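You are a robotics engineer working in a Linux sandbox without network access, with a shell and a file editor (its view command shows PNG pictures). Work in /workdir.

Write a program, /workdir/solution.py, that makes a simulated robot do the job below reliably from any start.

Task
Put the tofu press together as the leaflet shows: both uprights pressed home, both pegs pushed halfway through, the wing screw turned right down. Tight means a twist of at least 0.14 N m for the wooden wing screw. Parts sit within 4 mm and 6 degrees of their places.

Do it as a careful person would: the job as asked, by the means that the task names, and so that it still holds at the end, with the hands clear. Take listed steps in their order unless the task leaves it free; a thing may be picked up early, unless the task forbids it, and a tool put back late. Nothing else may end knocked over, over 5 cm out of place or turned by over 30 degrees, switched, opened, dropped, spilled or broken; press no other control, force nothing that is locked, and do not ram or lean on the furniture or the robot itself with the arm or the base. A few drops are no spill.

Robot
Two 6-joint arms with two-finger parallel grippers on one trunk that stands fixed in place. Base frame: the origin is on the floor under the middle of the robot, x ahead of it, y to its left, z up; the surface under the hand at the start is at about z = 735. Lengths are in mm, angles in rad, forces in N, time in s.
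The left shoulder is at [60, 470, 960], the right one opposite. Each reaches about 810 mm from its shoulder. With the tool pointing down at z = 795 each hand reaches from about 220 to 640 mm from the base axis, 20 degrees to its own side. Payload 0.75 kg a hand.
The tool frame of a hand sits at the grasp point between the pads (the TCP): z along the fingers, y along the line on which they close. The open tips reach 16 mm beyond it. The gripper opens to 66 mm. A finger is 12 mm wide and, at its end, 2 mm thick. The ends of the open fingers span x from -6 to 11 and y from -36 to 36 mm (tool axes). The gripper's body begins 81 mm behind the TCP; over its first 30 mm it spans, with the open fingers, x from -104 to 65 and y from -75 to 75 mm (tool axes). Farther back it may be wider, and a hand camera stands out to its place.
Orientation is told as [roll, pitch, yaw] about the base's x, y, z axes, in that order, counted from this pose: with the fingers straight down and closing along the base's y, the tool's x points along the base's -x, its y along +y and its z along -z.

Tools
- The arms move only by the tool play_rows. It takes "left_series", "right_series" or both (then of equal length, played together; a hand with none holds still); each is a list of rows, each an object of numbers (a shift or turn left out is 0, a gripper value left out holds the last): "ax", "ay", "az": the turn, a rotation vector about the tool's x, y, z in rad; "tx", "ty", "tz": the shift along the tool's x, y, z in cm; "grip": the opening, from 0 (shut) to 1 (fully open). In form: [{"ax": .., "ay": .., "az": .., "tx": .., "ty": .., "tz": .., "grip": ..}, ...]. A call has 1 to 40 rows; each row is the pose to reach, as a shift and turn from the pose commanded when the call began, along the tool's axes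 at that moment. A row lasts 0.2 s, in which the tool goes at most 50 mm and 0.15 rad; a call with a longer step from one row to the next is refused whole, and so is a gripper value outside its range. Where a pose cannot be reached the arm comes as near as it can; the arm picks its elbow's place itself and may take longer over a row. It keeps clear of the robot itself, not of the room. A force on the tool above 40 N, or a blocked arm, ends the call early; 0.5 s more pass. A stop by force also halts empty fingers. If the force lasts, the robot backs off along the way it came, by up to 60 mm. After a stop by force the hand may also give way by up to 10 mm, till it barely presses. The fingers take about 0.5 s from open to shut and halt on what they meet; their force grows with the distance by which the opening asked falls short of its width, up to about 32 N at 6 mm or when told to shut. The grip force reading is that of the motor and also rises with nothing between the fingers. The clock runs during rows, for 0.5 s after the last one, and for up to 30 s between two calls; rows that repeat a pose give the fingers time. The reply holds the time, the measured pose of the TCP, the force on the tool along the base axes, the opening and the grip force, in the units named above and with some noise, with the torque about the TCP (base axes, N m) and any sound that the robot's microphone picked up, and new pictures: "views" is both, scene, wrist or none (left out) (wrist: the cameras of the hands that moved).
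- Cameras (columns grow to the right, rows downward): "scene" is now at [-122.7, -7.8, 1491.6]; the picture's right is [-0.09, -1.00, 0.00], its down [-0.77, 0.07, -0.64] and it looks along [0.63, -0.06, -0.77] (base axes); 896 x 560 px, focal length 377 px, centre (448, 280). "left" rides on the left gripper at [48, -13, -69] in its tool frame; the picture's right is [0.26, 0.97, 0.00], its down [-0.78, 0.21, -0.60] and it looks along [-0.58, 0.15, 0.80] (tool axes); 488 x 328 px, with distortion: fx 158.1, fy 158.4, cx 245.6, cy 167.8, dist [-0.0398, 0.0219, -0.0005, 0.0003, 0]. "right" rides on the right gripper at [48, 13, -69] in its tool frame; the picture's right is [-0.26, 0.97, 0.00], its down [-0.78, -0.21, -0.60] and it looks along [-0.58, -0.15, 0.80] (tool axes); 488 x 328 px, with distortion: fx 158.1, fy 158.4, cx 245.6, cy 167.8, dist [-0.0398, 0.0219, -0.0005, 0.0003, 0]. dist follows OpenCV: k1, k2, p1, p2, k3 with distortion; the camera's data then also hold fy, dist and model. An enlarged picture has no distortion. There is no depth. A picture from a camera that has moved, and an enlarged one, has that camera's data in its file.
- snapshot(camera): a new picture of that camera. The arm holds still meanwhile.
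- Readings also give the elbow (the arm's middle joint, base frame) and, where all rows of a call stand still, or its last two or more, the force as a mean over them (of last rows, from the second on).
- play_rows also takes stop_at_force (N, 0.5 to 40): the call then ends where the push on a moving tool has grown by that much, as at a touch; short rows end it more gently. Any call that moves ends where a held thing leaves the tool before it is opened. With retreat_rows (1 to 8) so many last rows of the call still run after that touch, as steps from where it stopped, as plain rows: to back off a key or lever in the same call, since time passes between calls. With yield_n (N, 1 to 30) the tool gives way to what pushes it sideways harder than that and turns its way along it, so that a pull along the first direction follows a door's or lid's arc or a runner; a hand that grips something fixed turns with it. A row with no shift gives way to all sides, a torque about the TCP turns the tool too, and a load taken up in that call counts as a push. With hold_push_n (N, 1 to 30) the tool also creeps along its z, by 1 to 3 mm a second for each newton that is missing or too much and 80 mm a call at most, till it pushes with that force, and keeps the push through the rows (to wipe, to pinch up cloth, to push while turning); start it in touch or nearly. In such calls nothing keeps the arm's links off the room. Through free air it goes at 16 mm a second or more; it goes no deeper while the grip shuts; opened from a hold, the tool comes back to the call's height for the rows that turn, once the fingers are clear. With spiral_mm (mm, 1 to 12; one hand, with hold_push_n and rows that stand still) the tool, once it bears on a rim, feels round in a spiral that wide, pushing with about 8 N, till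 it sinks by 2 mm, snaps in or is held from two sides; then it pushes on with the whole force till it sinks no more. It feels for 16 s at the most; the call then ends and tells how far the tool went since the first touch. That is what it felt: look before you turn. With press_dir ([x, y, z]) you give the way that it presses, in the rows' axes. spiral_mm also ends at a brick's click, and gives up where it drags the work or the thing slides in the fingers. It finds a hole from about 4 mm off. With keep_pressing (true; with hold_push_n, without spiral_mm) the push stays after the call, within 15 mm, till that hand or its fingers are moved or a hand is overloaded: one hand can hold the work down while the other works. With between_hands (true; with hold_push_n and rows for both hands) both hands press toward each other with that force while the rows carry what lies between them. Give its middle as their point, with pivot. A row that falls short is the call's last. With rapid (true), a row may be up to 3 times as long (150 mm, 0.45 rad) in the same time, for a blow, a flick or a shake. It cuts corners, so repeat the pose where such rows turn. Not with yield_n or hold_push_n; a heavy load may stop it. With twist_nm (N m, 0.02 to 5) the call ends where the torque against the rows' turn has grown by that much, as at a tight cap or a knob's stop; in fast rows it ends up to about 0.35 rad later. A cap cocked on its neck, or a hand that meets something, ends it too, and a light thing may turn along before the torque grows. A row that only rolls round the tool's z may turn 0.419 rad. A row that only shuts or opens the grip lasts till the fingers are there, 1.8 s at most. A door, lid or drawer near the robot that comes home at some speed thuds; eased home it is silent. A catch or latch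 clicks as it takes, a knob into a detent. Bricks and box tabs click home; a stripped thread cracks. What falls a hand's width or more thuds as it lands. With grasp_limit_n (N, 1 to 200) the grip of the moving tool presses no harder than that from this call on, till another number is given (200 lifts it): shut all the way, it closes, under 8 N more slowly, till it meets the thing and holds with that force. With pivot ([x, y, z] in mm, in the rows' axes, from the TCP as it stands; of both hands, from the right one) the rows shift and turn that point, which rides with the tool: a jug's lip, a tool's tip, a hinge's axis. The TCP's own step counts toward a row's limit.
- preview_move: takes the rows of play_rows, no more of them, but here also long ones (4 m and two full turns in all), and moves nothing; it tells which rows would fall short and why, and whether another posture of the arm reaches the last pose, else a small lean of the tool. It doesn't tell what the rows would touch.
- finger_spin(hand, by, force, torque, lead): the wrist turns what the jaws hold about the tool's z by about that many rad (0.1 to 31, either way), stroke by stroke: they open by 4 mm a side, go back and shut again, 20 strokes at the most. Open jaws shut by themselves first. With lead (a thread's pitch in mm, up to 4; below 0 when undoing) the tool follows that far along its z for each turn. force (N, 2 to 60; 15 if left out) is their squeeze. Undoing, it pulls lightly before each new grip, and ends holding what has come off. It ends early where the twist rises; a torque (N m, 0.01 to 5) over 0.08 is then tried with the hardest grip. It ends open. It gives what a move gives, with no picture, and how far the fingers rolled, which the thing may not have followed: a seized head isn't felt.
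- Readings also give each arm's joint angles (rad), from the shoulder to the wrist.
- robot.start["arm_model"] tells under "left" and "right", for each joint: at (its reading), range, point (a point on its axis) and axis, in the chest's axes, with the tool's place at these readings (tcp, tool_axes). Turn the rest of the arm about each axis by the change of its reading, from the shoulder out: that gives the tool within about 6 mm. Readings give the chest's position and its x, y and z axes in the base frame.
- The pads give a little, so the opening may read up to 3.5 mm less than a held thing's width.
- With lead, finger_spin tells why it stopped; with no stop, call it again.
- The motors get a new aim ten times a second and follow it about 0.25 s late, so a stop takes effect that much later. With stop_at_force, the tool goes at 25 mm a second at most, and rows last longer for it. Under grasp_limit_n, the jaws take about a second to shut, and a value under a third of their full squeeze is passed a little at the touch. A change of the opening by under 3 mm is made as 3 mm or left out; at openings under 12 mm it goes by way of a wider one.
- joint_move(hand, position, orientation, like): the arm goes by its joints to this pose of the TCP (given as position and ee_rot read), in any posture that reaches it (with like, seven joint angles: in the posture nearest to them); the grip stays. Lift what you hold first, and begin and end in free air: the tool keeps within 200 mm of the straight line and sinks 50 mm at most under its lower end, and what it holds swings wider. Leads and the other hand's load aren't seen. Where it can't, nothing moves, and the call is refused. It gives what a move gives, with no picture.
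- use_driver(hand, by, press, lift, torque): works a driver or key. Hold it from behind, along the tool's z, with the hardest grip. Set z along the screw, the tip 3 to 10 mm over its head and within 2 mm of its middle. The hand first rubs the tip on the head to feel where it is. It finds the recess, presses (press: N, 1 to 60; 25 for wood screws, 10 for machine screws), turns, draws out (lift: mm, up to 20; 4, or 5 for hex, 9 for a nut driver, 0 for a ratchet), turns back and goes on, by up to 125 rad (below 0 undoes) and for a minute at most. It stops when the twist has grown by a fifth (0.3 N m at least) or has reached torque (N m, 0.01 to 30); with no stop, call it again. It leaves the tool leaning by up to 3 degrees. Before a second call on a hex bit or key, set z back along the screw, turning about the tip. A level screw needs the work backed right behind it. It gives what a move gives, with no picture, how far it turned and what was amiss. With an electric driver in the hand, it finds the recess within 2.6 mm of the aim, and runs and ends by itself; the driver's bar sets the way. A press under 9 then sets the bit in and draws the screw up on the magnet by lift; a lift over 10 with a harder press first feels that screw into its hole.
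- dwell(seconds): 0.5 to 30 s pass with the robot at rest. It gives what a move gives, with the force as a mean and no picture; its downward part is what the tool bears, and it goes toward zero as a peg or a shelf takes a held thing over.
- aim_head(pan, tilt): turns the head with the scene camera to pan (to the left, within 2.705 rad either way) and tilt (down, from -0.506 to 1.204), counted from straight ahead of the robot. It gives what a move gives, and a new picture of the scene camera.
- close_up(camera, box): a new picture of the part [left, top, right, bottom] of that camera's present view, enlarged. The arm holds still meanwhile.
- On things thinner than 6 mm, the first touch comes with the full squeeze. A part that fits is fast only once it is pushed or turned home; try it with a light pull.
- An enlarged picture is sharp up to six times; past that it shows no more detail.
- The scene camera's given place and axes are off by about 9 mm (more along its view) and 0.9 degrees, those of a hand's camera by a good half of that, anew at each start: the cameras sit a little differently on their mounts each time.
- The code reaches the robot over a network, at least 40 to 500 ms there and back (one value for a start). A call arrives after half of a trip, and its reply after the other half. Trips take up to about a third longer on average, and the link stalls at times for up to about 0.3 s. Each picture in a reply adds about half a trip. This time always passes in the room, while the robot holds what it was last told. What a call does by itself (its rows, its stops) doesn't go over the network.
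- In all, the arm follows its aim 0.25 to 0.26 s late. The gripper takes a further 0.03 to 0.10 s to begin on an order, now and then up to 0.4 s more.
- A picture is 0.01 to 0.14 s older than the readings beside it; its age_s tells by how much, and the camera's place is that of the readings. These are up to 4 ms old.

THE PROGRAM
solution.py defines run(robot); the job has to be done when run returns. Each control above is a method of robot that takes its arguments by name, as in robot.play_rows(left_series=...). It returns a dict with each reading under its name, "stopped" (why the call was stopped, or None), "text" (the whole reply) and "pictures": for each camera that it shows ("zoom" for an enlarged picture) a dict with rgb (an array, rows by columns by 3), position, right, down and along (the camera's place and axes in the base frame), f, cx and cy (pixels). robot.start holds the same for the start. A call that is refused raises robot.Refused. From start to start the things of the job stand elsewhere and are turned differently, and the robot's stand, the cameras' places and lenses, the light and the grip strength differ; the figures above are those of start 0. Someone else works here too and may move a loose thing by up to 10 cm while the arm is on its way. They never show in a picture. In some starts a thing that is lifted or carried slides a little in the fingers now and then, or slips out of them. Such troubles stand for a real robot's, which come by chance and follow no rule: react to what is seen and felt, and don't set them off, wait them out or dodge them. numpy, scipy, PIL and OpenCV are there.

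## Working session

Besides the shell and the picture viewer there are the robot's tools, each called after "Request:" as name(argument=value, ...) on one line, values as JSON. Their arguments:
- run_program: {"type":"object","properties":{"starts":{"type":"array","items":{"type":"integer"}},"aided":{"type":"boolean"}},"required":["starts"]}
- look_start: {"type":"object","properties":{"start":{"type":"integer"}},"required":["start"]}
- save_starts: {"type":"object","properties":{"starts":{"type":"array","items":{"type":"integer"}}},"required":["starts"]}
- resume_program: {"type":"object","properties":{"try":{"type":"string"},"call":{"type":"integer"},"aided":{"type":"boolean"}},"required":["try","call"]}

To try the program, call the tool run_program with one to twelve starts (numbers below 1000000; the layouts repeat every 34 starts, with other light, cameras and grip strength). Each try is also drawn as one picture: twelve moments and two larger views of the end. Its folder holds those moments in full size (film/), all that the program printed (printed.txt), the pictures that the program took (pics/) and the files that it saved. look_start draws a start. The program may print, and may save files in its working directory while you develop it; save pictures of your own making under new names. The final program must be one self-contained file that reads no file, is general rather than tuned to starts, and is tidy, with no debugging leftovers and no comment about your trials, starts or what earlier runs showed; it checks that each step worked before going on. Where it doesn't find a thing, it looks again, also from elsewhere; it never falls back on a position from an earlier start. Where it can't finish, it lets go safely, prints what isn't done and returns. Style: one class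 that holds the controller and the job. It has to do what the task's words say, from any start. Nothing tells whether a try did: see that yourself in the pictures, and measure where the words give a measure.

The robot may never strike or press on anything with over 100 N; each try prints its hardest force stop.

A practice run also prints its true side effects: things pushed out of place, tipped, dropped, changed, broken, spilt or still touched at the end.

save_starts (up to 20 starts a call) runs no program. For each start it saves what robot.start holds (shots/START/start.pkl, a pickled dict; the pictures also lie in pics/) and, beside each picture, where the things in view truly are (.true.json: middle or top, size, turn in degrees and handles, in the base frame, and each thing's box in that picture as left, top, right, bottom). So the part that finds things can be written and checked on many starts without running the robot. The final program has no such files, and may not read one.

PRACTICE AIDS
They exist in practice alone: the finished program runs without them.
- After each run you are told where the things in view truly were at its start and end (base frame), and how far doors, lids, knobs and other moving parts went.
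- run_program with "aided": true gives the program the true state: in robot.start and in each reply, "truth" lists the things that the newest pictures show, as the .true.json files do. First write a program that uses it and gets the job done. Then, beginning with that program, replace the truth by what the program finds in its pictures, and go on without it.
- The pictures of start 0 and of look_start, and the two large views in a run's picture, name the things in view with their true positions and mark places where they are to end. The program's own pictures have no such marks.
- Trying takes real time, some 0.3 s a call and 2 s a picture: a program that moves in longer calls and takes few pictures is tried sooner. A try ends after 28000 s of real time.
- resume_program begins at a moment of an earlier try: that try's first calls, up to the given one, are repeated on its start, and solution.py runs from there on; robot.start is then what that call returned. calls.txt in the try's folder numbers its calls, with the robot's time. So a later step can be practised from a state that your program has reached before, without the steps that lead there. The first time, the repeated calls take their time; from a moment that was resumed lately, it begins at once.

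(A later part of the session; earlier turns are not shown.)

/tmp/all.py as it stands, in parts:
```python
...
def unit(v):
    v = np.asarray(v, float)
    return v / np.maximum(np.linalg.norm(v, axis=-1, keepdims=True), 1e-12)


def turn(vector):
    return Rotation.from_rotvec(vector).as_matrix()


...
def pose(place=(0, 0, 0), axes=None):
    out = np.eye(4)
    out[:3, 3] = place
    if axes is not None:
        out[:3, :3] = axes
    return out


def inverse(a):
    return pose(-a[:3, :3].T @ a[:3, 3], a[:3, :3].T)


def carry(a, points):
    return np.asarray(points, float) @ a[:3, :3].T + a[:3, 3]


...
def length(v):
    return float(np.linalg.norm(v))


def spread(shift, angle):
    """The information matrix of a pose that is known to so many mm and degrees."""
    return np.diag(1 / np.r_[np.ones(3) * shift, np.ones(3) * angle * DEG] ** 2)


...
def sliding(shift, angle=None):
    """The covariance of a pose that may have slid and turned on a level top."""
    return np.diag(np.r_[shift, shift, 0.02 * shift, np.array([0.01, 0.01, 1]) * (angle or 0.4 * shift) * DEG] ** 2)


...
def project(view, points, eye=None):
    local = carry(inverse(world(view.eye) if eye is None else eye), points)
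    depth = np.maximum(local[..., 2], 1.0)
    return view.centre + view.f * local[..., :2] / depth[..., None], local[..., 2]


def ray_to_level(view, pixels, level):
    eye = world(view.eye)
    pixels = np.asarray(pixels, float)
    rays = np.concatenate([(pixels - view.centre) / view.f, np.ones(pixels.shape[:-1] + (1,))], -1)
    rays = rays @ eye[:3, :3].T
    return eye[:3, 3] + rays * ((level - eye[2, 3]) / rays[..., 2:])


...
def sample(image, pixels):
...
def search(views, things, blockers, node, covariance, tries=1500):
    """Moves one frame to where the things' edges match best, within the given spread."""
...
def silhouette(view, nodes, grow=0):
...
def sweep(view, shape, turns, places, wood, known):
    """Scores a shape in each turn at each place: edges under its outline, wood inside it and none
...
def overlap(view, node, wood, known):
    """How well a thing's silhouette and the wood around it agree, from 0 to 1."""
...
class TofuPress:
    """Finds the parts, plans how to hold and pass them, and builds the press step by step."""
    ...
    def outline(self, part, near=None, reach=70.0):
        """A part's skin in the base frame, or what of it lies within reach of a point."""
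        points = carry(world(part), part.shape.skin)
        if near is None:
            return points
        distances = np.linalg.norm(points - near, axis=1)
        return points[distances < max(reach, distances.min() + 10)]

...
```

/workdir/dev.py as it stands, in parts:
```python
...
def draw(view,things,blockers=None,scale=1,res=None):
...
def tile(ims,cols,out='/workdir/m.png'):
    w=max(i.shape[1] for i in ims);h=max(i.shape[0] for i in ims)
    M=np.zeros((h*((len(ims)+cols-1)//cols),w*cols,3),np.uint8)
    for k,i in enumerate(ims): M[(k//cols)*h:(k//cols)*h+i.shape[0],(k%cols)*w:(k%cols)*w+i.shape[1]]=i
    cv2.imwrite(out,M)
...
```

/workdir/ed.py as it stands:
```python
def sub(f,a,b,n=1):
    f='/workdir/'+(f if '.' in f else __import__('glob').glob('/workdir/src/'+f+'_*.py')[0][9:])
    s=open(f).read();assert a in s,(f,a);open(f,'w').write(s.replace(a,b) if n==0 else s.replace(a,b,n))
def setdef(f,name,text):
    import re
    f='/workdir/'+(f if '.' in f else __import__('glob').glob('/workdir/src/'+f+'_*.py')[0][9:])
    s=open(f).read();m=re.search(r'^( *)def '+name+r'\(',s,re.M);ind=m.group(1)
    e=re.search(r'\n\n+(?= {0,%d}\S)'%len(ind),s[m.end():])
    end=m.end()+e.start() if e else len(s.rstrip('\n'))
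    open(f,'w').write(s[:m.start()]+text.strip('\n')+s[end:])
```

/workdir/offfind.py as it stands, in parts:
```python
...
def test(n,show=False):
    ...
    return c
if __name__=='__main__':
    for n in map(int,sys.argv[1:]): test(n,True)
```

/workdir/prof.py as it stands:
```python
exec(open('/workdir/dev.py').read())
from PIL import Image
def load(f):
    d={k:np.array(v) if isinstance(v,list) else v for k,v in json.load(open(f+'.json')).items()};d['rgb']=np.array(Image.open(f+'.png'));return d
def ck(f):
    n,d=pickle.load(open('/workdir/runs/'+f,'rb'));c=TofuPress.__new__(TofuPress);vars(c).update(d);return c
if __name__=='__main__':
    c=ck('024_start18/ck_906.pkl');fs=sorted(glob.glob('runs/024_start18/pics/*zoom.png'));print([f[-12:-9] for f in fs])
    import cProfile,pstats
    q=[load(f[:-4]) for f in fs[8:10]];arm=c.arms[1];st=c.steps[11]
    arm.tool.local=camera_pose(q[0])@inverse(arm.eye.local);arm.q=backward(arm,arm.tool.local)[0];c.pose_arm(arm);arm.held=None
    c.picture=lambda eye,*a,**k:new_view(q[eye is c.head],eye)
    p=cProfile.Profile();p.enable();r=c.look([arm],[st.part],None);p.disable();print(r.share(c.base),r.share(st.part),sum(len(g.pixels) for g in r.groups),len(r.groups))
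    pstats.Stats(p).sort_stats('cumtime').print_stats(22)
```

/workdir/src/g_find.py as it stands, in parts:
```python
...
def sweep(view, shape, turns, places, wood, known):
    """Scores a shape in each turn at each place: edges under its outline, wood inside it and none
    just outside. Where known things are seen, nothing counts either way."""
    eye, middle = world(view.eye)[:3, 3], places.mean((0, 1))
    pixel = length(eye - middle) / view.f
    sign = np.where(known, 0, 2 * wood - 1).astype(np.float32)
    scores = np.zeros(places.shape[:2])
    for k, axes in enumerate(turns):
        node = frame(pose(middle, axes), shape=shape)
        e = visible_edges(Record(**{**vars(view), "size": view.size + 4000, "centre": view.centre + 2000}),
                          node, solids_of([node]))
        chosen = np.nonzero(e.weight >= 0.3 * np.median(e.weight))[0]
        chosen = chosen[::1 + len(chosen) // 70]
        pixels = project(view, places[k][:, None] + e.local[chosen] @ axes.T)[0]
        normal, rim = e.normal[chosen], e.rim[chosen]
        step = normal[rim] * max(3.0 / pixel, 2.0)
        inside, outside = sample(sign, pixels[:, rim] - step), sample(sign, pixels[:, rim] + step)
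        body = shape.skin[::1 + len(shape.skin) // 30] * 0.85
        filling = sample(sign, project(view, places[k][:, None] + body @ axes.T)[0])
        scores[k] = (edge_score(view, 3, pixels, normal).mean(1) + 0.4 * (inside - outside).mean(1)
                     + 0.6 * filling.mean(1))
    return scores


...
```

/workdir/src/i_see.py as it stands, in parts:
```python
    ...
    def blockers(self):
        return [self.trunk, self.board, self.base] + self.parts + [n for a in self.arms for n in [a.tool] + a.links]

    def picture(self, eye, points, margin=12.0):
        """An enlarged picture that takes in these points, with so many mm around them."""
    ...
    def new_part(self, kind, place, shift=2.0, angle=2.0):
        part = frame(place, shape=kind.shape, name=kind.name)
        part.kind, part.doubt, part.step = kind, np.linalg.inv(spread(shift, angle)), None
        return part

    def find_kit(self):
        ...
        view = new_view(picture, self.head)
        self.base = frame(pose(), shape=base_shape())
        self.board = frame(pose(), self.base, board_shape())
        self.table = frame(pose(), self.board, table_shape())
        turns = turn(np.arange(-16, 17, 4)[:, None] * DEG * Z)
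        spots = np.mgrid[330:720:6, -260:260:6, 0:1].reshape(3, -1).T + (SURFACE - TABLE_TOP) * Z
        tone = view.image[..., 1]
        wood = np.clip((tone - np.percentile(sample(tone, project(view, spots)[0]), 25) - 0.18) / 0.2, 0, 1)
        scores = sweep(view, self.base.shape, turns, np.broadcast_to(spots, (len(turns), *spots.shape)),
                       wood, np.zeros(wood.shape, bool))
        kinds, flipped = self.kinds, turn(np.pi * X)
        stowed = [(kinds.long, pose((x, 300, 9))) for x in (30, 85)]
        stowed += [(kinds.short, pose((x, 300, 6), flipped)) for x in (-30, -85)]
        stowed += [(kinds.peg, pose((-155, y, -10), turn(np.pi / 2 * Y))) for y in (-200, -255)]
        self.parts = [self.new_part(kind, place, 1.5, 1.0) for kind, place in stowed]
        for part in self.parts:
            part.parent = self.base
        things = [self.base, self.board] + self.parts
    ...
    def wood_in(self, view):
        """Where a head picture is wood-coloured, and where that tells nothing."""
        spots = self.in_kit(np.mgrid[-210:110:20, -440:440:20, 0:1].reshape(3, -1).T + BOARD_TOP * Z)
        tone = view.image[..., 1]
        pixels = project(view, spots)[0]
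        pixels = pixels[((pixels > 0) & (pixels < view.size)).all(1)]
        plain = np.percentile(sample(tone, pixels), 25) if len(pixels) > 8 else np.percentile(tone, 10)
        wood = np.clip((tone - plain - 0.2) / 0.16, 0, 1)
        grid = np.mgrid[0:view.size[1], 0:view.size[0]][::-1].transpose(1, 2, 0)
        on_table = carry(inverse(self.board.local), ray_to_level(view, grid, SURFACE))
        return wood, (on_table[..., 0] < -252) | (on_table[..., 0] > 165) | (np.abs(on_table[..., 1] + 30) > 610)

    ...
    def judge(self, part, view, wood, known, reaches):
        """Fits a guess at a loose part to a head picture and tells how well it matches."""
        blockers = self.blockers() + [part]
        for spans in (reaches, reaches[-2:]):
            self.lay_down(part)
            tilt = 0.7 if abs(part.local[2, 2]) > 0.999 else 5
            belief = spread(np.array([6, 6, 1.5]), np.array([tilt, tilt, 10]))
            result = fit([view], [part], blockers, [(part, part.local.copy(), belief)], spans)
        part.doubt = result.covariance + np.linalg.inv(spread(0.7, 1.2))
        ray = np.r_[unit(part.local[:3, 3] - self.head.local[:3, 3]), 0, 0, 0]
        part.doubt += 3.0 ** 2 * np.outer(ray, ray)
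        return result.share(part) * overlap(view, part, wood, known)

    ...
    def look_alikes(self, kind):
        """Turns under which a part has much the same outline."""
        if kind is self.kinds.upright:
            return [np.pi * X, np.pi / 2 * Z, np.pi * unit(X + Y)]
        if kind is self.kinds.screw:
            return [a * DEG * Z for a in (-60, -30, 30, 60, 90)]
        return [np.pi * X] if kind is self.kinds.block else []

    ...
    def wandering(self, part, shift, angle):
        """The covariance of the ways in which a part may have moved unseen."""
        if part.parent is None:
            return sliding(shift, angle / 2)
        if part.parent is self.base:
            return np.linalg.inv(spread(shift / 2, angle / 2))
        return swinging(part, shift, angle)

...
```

View /workdir/m.png

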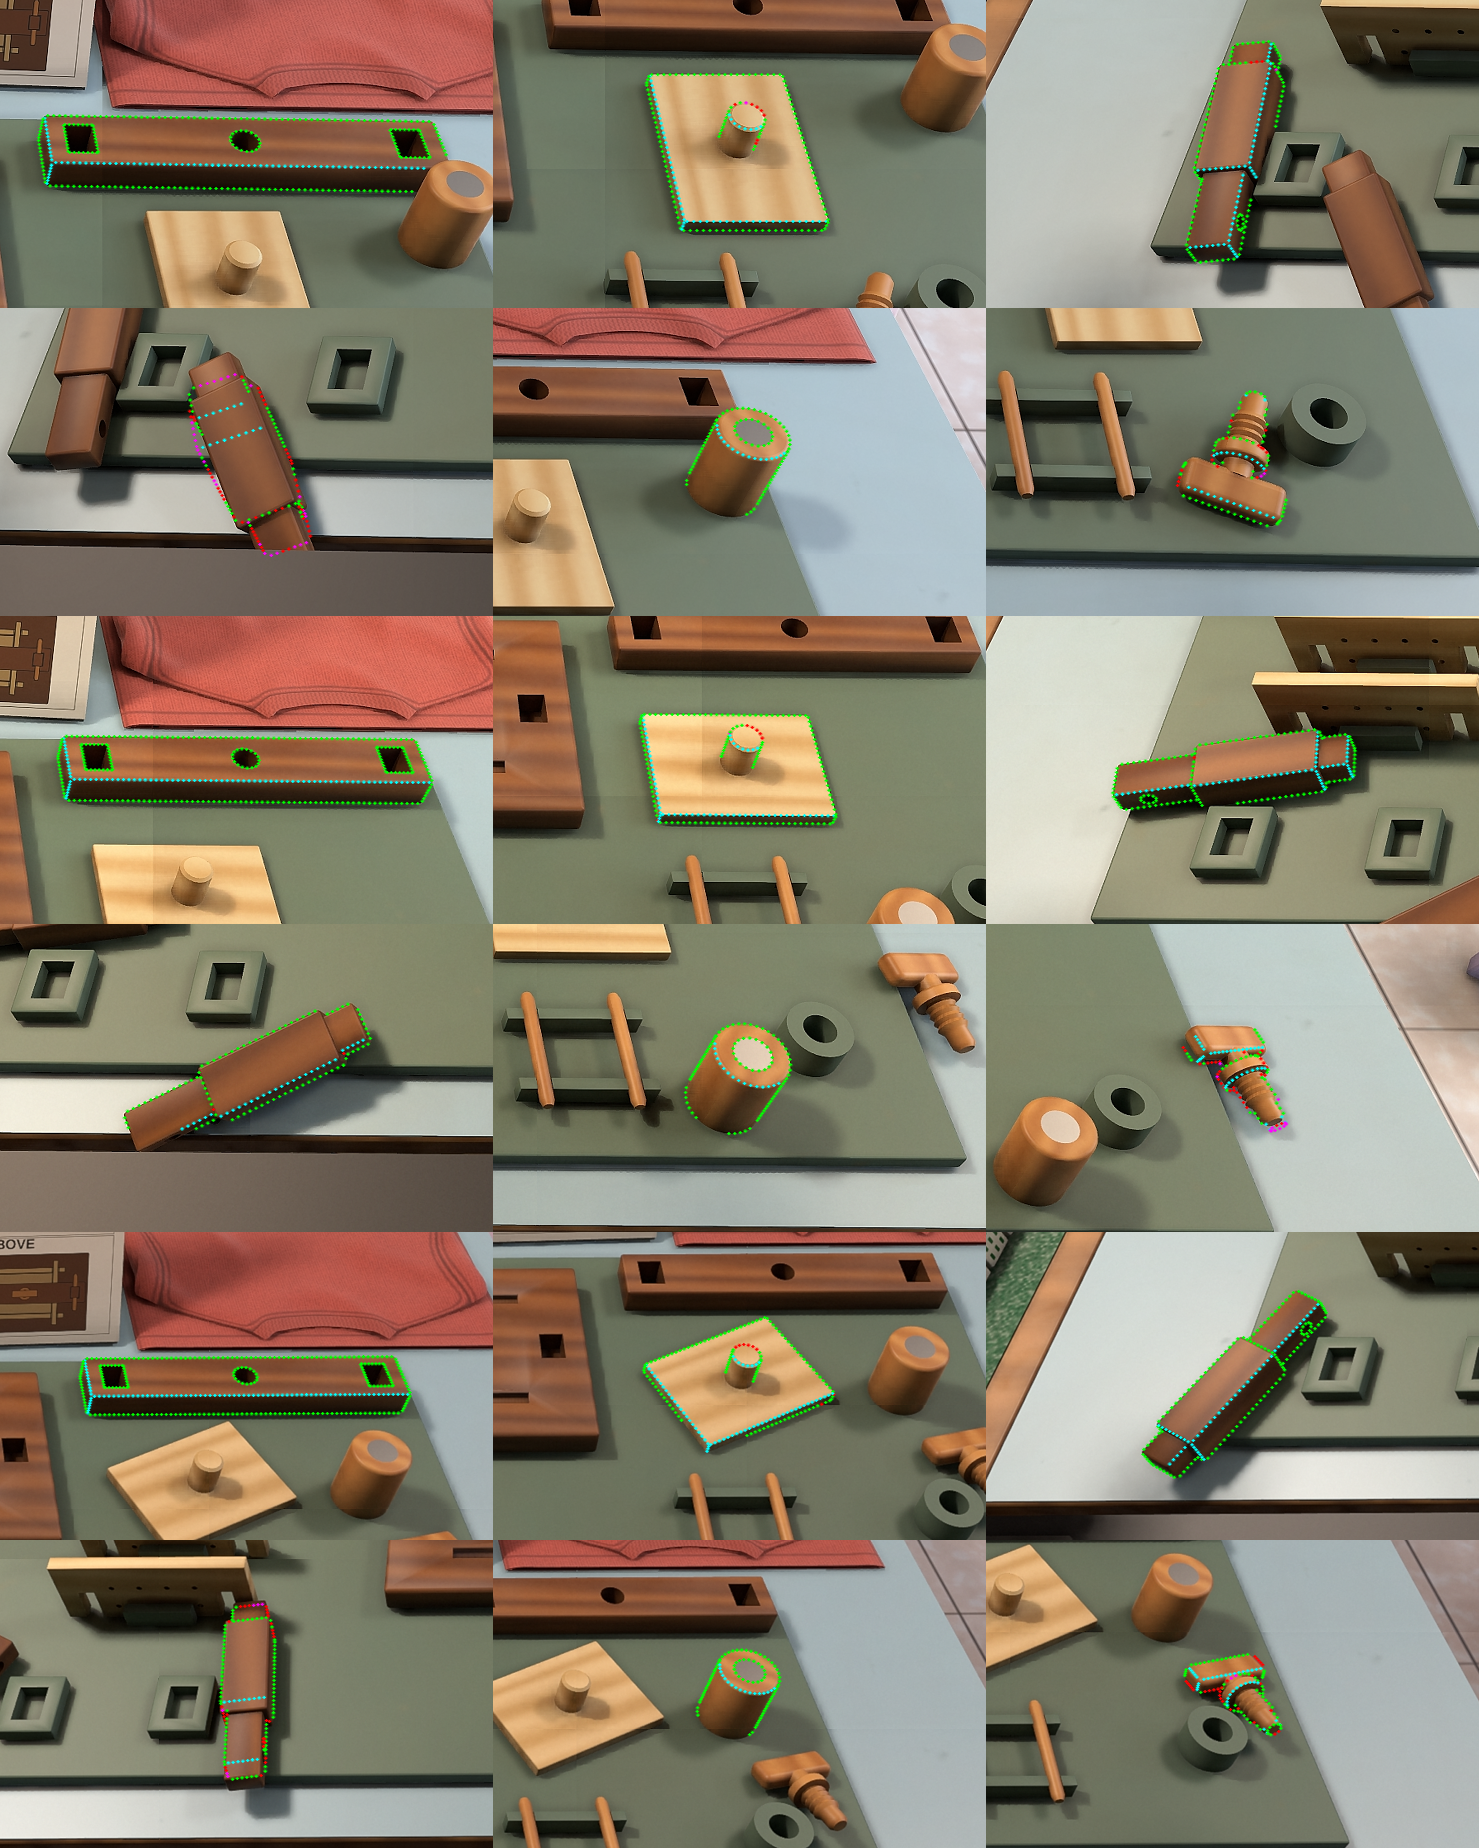

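```bash
cd /workdir; cat > /tmp/e.py <<'E'
from ed import *
setdef('i','find','''
    def guesses(self, kind, view):
        """Places and turns at which a part of this kind may lie in a head picture, with their merits."""
        wood, known = self.wood_in(view)
        spare = cv2.erode(((wood > 0.5) & ~known).astype(np.uint8), np.ones((3, 3), np.uint8))
        pixels = np.argwhere(spare[::3, ::3])[:, ::-1] * 3.0
        pixels = pixels[::1 + len(pixels) // 1500]
        parts = []
        for rest in kind.rests if len(pixels) else ():
            count = 40 if abs(rest[2, 2]) < 0.99 else 20 if len(kind.twins) == 2 else 1
            turns = turn(np.arange(count)[:, None] * np.pi / 20 * Z) @ rest
            places = ray_to_level(view, pixels, self.base.local[2, 3] + BOARD_TOP - (kind.shape.skin @ rest[2]).min())
            scores = sweep(view, kind.shape, turns, places, wood, known)
            for _ in range(3):
                k, i = np.unravel_index(scores.argmax(), scores.shape)
                parts.append((scores[k, i], self.new_part(kind, pose(places[i], turns[k]))))
                alike = np.einsum("nij,ij->n", turns, turns[k]) > 2.75
                scores[np.outer(alike, np.linalg.norm(pixels - pixels[i], axis=1) < 14)] = -9
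        best = max([score for score, _ in parts], default=0)
        return [self.judge(part, view, wood, known, (7, 4, 2.5, 2)) for score, part in parts if score > 0.6 * best]

    def find(self, kind, views):
        """Finds a loose part of this kind among the wood in the pictures that is not yet explained."""
        guesses = sorted((part for view in views for part in self.guesses(kind, view)), key=lambda part: -part.merit)
        if not guesses or guesses[0].merit < 0.25:
            return None
        best = guesses[0]
        sight = lambda part: unit(part.local[:3, 3] - self.head.local[:3, 3])
        rivals = [part.local for part in guesses if length(sight(part) - sight(best)) < 0.045][:8]
        rivals += [best.local @ pose(axes=turn(v)) for v in self.look_alikes(kind)]
        view = self.picture(self.head, self.outline(best), 25)
        wood, known = self.wood_in(view)
        best.merit = 0
        for _ in range(4):
            tried = [self.judge(self.new_part(kind, place), view, wood, known, (5, 3, 1.5, 1)) for place in rivals]
            merit, best = best.merit, max(tried + [best], key=lambda part: part.merit)
            if best.merit > 0.82 or best.merit < merit + 0.02:
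                break
            rivals = [best.local @ pose(axes=turn(k * v * DEG)) for v in (10 * X, 10 * Y, 20 * Z) for k in (-1, 1)]
        return best if best.merit > 0.3 else None
''')
sub('i','''        return result.share(part) * overlap(view, part, wood, known)''','''        part.merit = result.share(part) * overlap(view, part, wood, known)
        return part''')
sub('i','to a head picture and tells how well it matches.','to a head picture and notes how well it matches.')
sub('i','''        return wood, (on_table[..., 0] < -252) | (on_table[..., 0] > 165) | (np.abs(on_table[..., 1] + 30) > 610)''','''        beyond = (on_table[..., 0] < -252) | (on_table[..., 0] > 165) | (np.abs(on_table[..., 1] + 30) > 610)
        return wood, beyond | silhouette(view, [n for n in self.blockers() if n is not self.board], 2)''')
sub('i','''            return sliding(shift, angle / 2)''','''            return sliding(shift, angle / 2) + np.linalg.inv(spread(shift / 4, angle / 5))''')
sub('i','''np.broadcast_to(spots, (len(turns), *spots.shape)),
                       wood,''','''spots, wood,''')
sub('g','places.mean((0, 1))','places.mean(0)');sub('g','np.zeros(places.shape[:2])','np.zeros((len(turns), len(places)))');sub('g','places[k][:, None]','places[:, None]',0)
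E
PYTHONPATH=. python3 /tmp/e.py; export OPENBLAS_NUM_THREADS=1; (python3 offfind.py 36 38 39 34 37 > /tmp/a.txt 2>&1 &  python3  offfind.py 40 42 43 35 45 > /tmp/b.txt 2>&1; wait); cat /tmp/a.txt /tmp/b.txt
```

```text
36 [ 1. -1. 23.]0.82 | beam 0.74 0,-0,-0 t0/0 | plate 0.93 -0,-0,1 t0/0 | right 0.91 0,0,-0 t90/90 | right 0.83 0,0,-0 t90/90 | block 0.86 0,-0,-0 t0/0 | screw 0.74 -1,1,1 t104/103 12 45s
38 [  1.  -2. -14.]0.84 | beam 0.70 0,-0,-0 t0/0 | plate 0.92 -0,0,0 t0/0 | right 0.92 0,0,-0 t90/90 | right 0.88 0,0,-0 t0/0 | block 0.93 1,-0,-1 t90/90 | screw 0.72 -0,-1,0 t107/112 12 46s
39 [-1. -1. 11.]0.83 | beam 0.52 5,1,-1 t0/0!! | plate 0.95 -0,-0,1 t0/0 | right 0.92 -0,1,-0 t90/90 | right 0.95 0,1,-0 t90/90 | block 0.89 0,-0,-1 t0/0 | screw 0.78 -1,1,1 t104/103 12 50s
34 [-0.  2.  6.]0.81 | beam 0.74 0,-0,-0 t0/0 | plate 0.93 -0,0,0 t0/0 | right 0.88 1,0,-1 t0/0 | right 0.91 0,0,-1 t80/80 | block 0.88 0,-0,-0 t0/0 | screw 0.65 1,-0,-0 t100/103 12 44s
37 [ 0.  0. -7.]0.79 | beam 0.73 0,-0,-0 t0/0 | plate 0.90 0,-0,-0 t0/0 | right 0.91 -0,1,-0 t90/90 | right 0.91 -0,0,-1 t78/78 | block 0.92 1,-0,-1 t90/90 | screw 0.73 -2,1,1 t104/103 12 41s
40 [-0.  0.  2.]0.84 | beam 0.67 -0,-0,0 t0/0 | plate 0.93 -0,-0,0 t0/0 | right 0.88 -0,0,-0 t90/90 | right 0.88 1,0,-1 t106/105 | block 0.86 0,-0,-1 t0/0 | screw 0.74 0,-0,-0 t102/103 12 47s
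42 [-1. -1.  9.]0.83 | beam 0.75 0,-0,-0 t0/0 | plate 0.92 -0,0,0 t0/0 | right 0.95 -0,0,-0 t100/100 | right 0.88 0,0,0 t90/90 | block 0.86 0,-0,-1 t0/0 | screw 0.63 -3,0,-0 t83/88 12 47s
43 [  1.  -1. -18.]0.80 | beam 0.72 0,-0,-0 t0/0 | plate 0.93 0,-0,-0 t0/0 | right 0.92 0,0,-0 t90/90 | right 0.89 -0,-0,-0 t90/90 | block 0.88 1,-0,-1 t0/0 | screw 0.63 -3,-2,-1 t98/103 12 40s
35 [-0.  2.  8.]0.81 | beam 0.74 -0,-0,0 t0/0 | plate 0.92 -0,-0,0 t0/0 | right 0.89 -0,-0,1 t90/90 | right 0.82 -0,0,0 t90/90 | block 0.85 -0,-0,-1 t0/0 | screw 0.78 -1,1,1 t104/103 12 46s
45 [  0.  -4. -10.]0.83 | beam 0.73 0,-0,-0 t0/0 | plate 0.93 -0,-0,0 t0/0 | right 0.94 0,0,-0 t96/96 | right 0.92 0,0,-0 t90/90 | block 0.86 0,-0,-1 t0/0 | screw 0.71 0,0,0 t104/106 12 41s
```

```bash
cd /workdir; cat > /tmp/s.py <<'E'
exec(open('/workdir/offfind.py').read().split('if __name__==\'__main__\':\n    for n in')[0])
TofuPress.find_parts=lambda s,v:s.parts.extend(s.find(k,v) for k in (s.kinds.beam,s.kinds.screw))
ims=[]
for n in (39,42,43):
    c=test(n)
    for p in c.parts[6+(n!=39):]:
        v=c.picture(c.head,c.outline(p),10);im=draw(v,[p],c.blockers(),1 if p.name=='beam' else 2.2);h,w=im.shape[:2];ims.append(im[h//2-250:h//2+250,w//2-400:w//2+400])
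tile(ims,2)
E
python3 /tmp/s.py
```

```text
39 [-1. -1. 11.]0.83 | beam 0.52 5,1,-1 t0/0!! | screw 0.78 -1,1,1 t104/103 8 18s
42 [-1. -1.  9.]0.83 | beam 0.75 0,-0,-0 t0/0 | screw 0.63 -3,-0,-0 t83/88 8 21s
43 [  1.  -1. -18.]0.79 | beam 0.72 0,-0,-0 t0/0 | screw 0.63 -3,-2,-1 t98/103 8 16s
```

View /workdir/m.png

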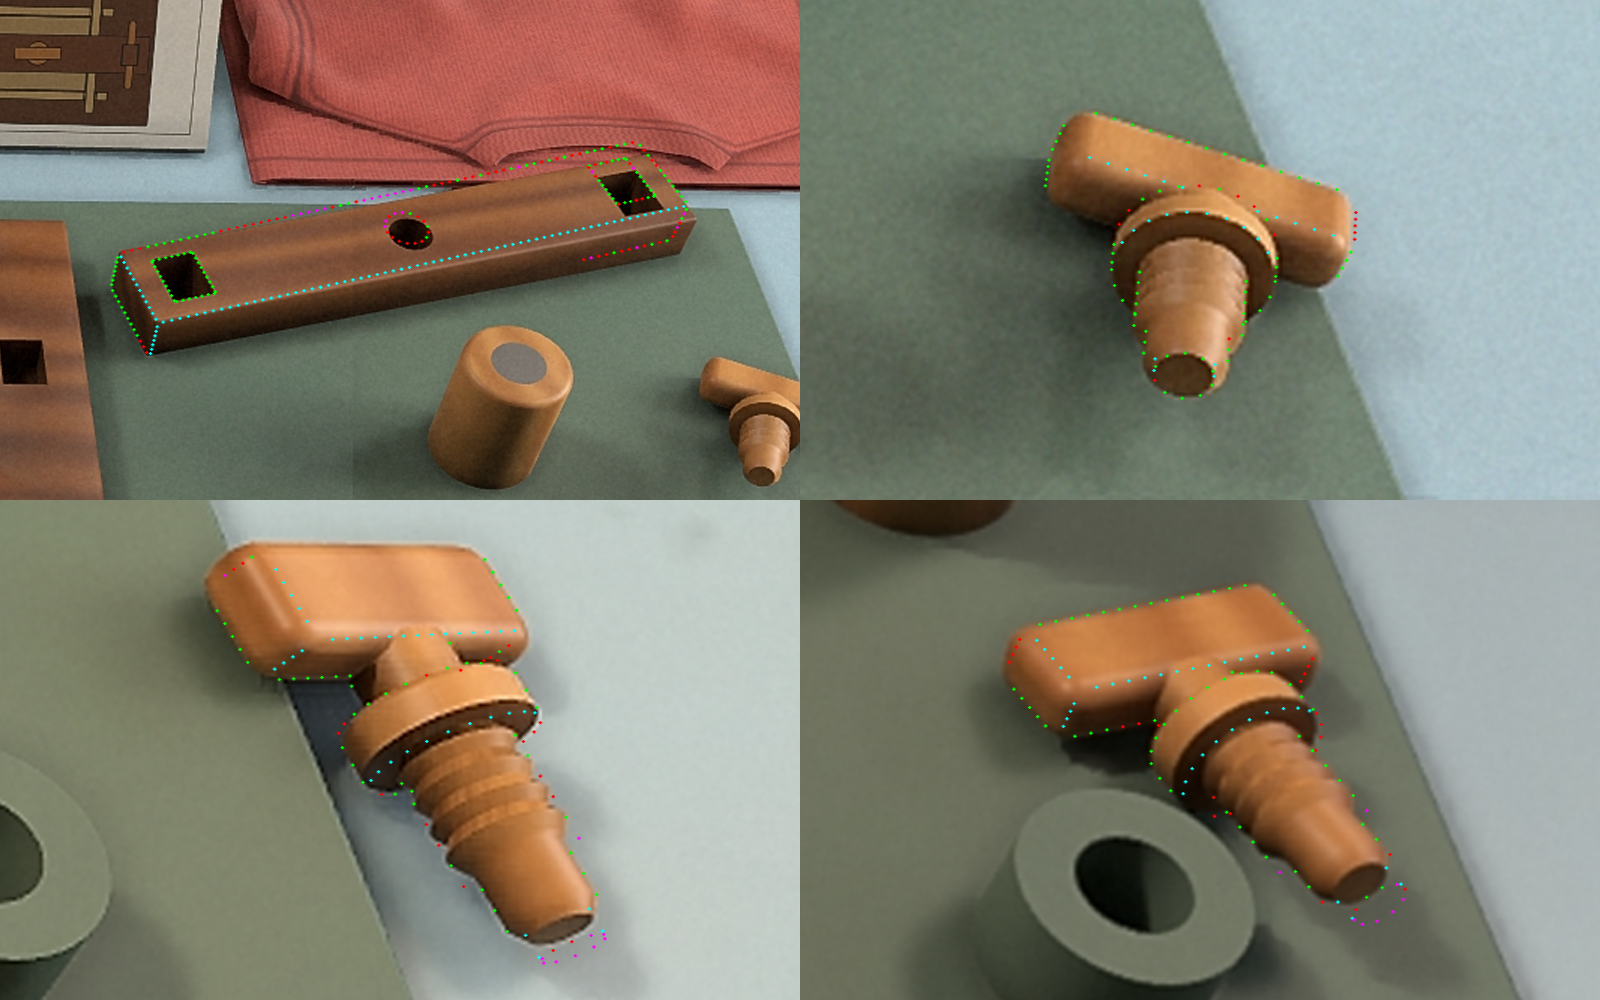

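```bash
cd /workdir; cat > /tmp/e.py <<'E'
from ed import *
sub('i','''            rivals = [best.local @ pose(axes=turn(k * v * DEG)) for v in (10 * X, 10 * Y, 20 * Z) for k in (-1, 1)]
''','''            arms = [np.linalg.norm(np.cross(kind.shape.skin, axis), axis=1).max() for axis in (X, Y, Z)]
            rivals = [best.local @ pose(axes=turn(k * v)) for v in np.diag(8 / np.array(arms)) for k in (-1, 1)]
            probe = self.new_part(kind, best.local)
            search([view], [probe], self.blockers() + [probe], probe, np.linalg.inv(spread(3, 250 / max(arms))))
            rivals.append(probe.local)
''')
sub('i',"arms = [np.linalg.norm(np.cross(kind.shape.skin","levers = [np.linalg.norm(np.cross(kind.shape.skin");sub('i','np.array(arms))','np.array(levers))');sub('i','250 / max(arms)','250 / max(levers)')
E
PYTHONPATH=. python3 /tmp/e.py; python3 /tmp/s.py
```

```text
39 [-1. -1. 11.]0.83 | beam 0.80 -0,0,0 t0/0 | screw 0.77 -1,1,0 t104/103 8 19s
42 [-1. -1.  9.]0.83 | beam 0.75 -0,-0,0 t0/0 | screw 0.63 -3,-0,-1 t82/88 8 22s
43 [  1.  -1. -18.]0.79 | beam 0.72 0,-0,-0 t0/0 | screw 0.63 -3,-2,-0 t98/103 8 23s
```

```bash
cd /workdir; cat > /tmp/s.py <<'E'
exec(open('/workdir/offfind.py').read().split('if __name__==\'__main__\':\n    for n in')[0])
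TofuPress.find_parts=lambda s,v:s.parts.extend(s.find(k,v) for k in (s.kinds.plate,s.kinds.block,))
ims=[]
for n in map(int,sys.argv[1:]):
    c=test(n);p=c.parts[-1];v=c.picture(c.head,c.outline(p),10)
    eye=carry(inverse(p.local),c.head.local[:3,3]);end=np.sign(eye[2]);ring=turn(np.arange(12)[:,None]*np.pi/6*Z)@X
    t=[np.median(sample(v.image,project(v,carry(p.local,r*ring+28*end*Z))[0]),0) for r in (6,16.5)]
    print('   end',end,'facing',round(unit(eye-28*end*Z)[2]*end,2),*t)
E
(python3 /tmp/s.py 34 37 38 40 > /tmp/a.txt 2>&1 &  python3 /tmp/s.py 41 36 39 43 > /tmp/b.txt 2>&1; wait); cat /tmp/a.txt /tmp/b.txt | cut -c1-120
```

```text
34 [-0.  2.  6.]0.79 | plate 0.93 -0,0,0 t0/0 | block 0.88 0,-0,-0 t0/0 8 8s
   end 1.0 facing 0.68 [5.31 0.   0.04] [5.25 0.42 0.61]
37 [ 0.  0. -7.]0.79 | plate 0.90 0,-0,-0 t0/0 | block 0.92 1,-0,-1 t90/90 8 7s
   end -1.0 facing 0.54 [4.25 0.65 0.73] [4.59 0.65 0.75]
38 [  1.  -2. -14.]0.82 | plate 0.83 0,-0,-0 t0/0 | block 0.93 1,-0,-1 t90/90 8 7s
   end -1.0 facing 0.46 [4.29 0.56 0.64] [4.58 0.5  0.65]
40 [-0.  0.  2.]0.84 | plate 0.92 -0,-0,0 t0/0 | block 0.77 0,-0,-0 t0/0 8 8s
   end 1.0 facing 0.66 [5.06 0.07 0.06] [5.11 0.54 0.64]
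41 [-1.  3.  3.]0.82 | plate 0.91 -0,-0,0 t0/0 | block 0.94 0,-1,-1 t90/90 8 7s
   end -1.0 facing 0.45 [4.25 0.63 0.71] [4.55 0.63 0.72]
36 [ 1. -1. 23.]0.82 | plate 0.93 -0,-0,1 t0/0 | block 0.86 0,-0,-0 t0/0 8 8s
   end 1.0 facing 0.71 [5.52 0.06 0.09] [5.17 0.5  0.61]
39 [-1. -1. 11.]0.83 | plate 0.95 -0,-0,1 t0/0 | block 0.89 0,-0,-1 t0/0 8 8s
   end 1.0 facing 0.71 [4.95 0.09 0.09] [5.06 0.54 0.69]
43 [  1.  -1. -18.]0.79 | plate 0.88 0,-0,-0 t0/0 | block 0.88 1,-0,-1 t0/0 8 9s
   end 1.0 facing 0.7 [5.06 0.14 0.13] [5.03 0.62 0.72]
```

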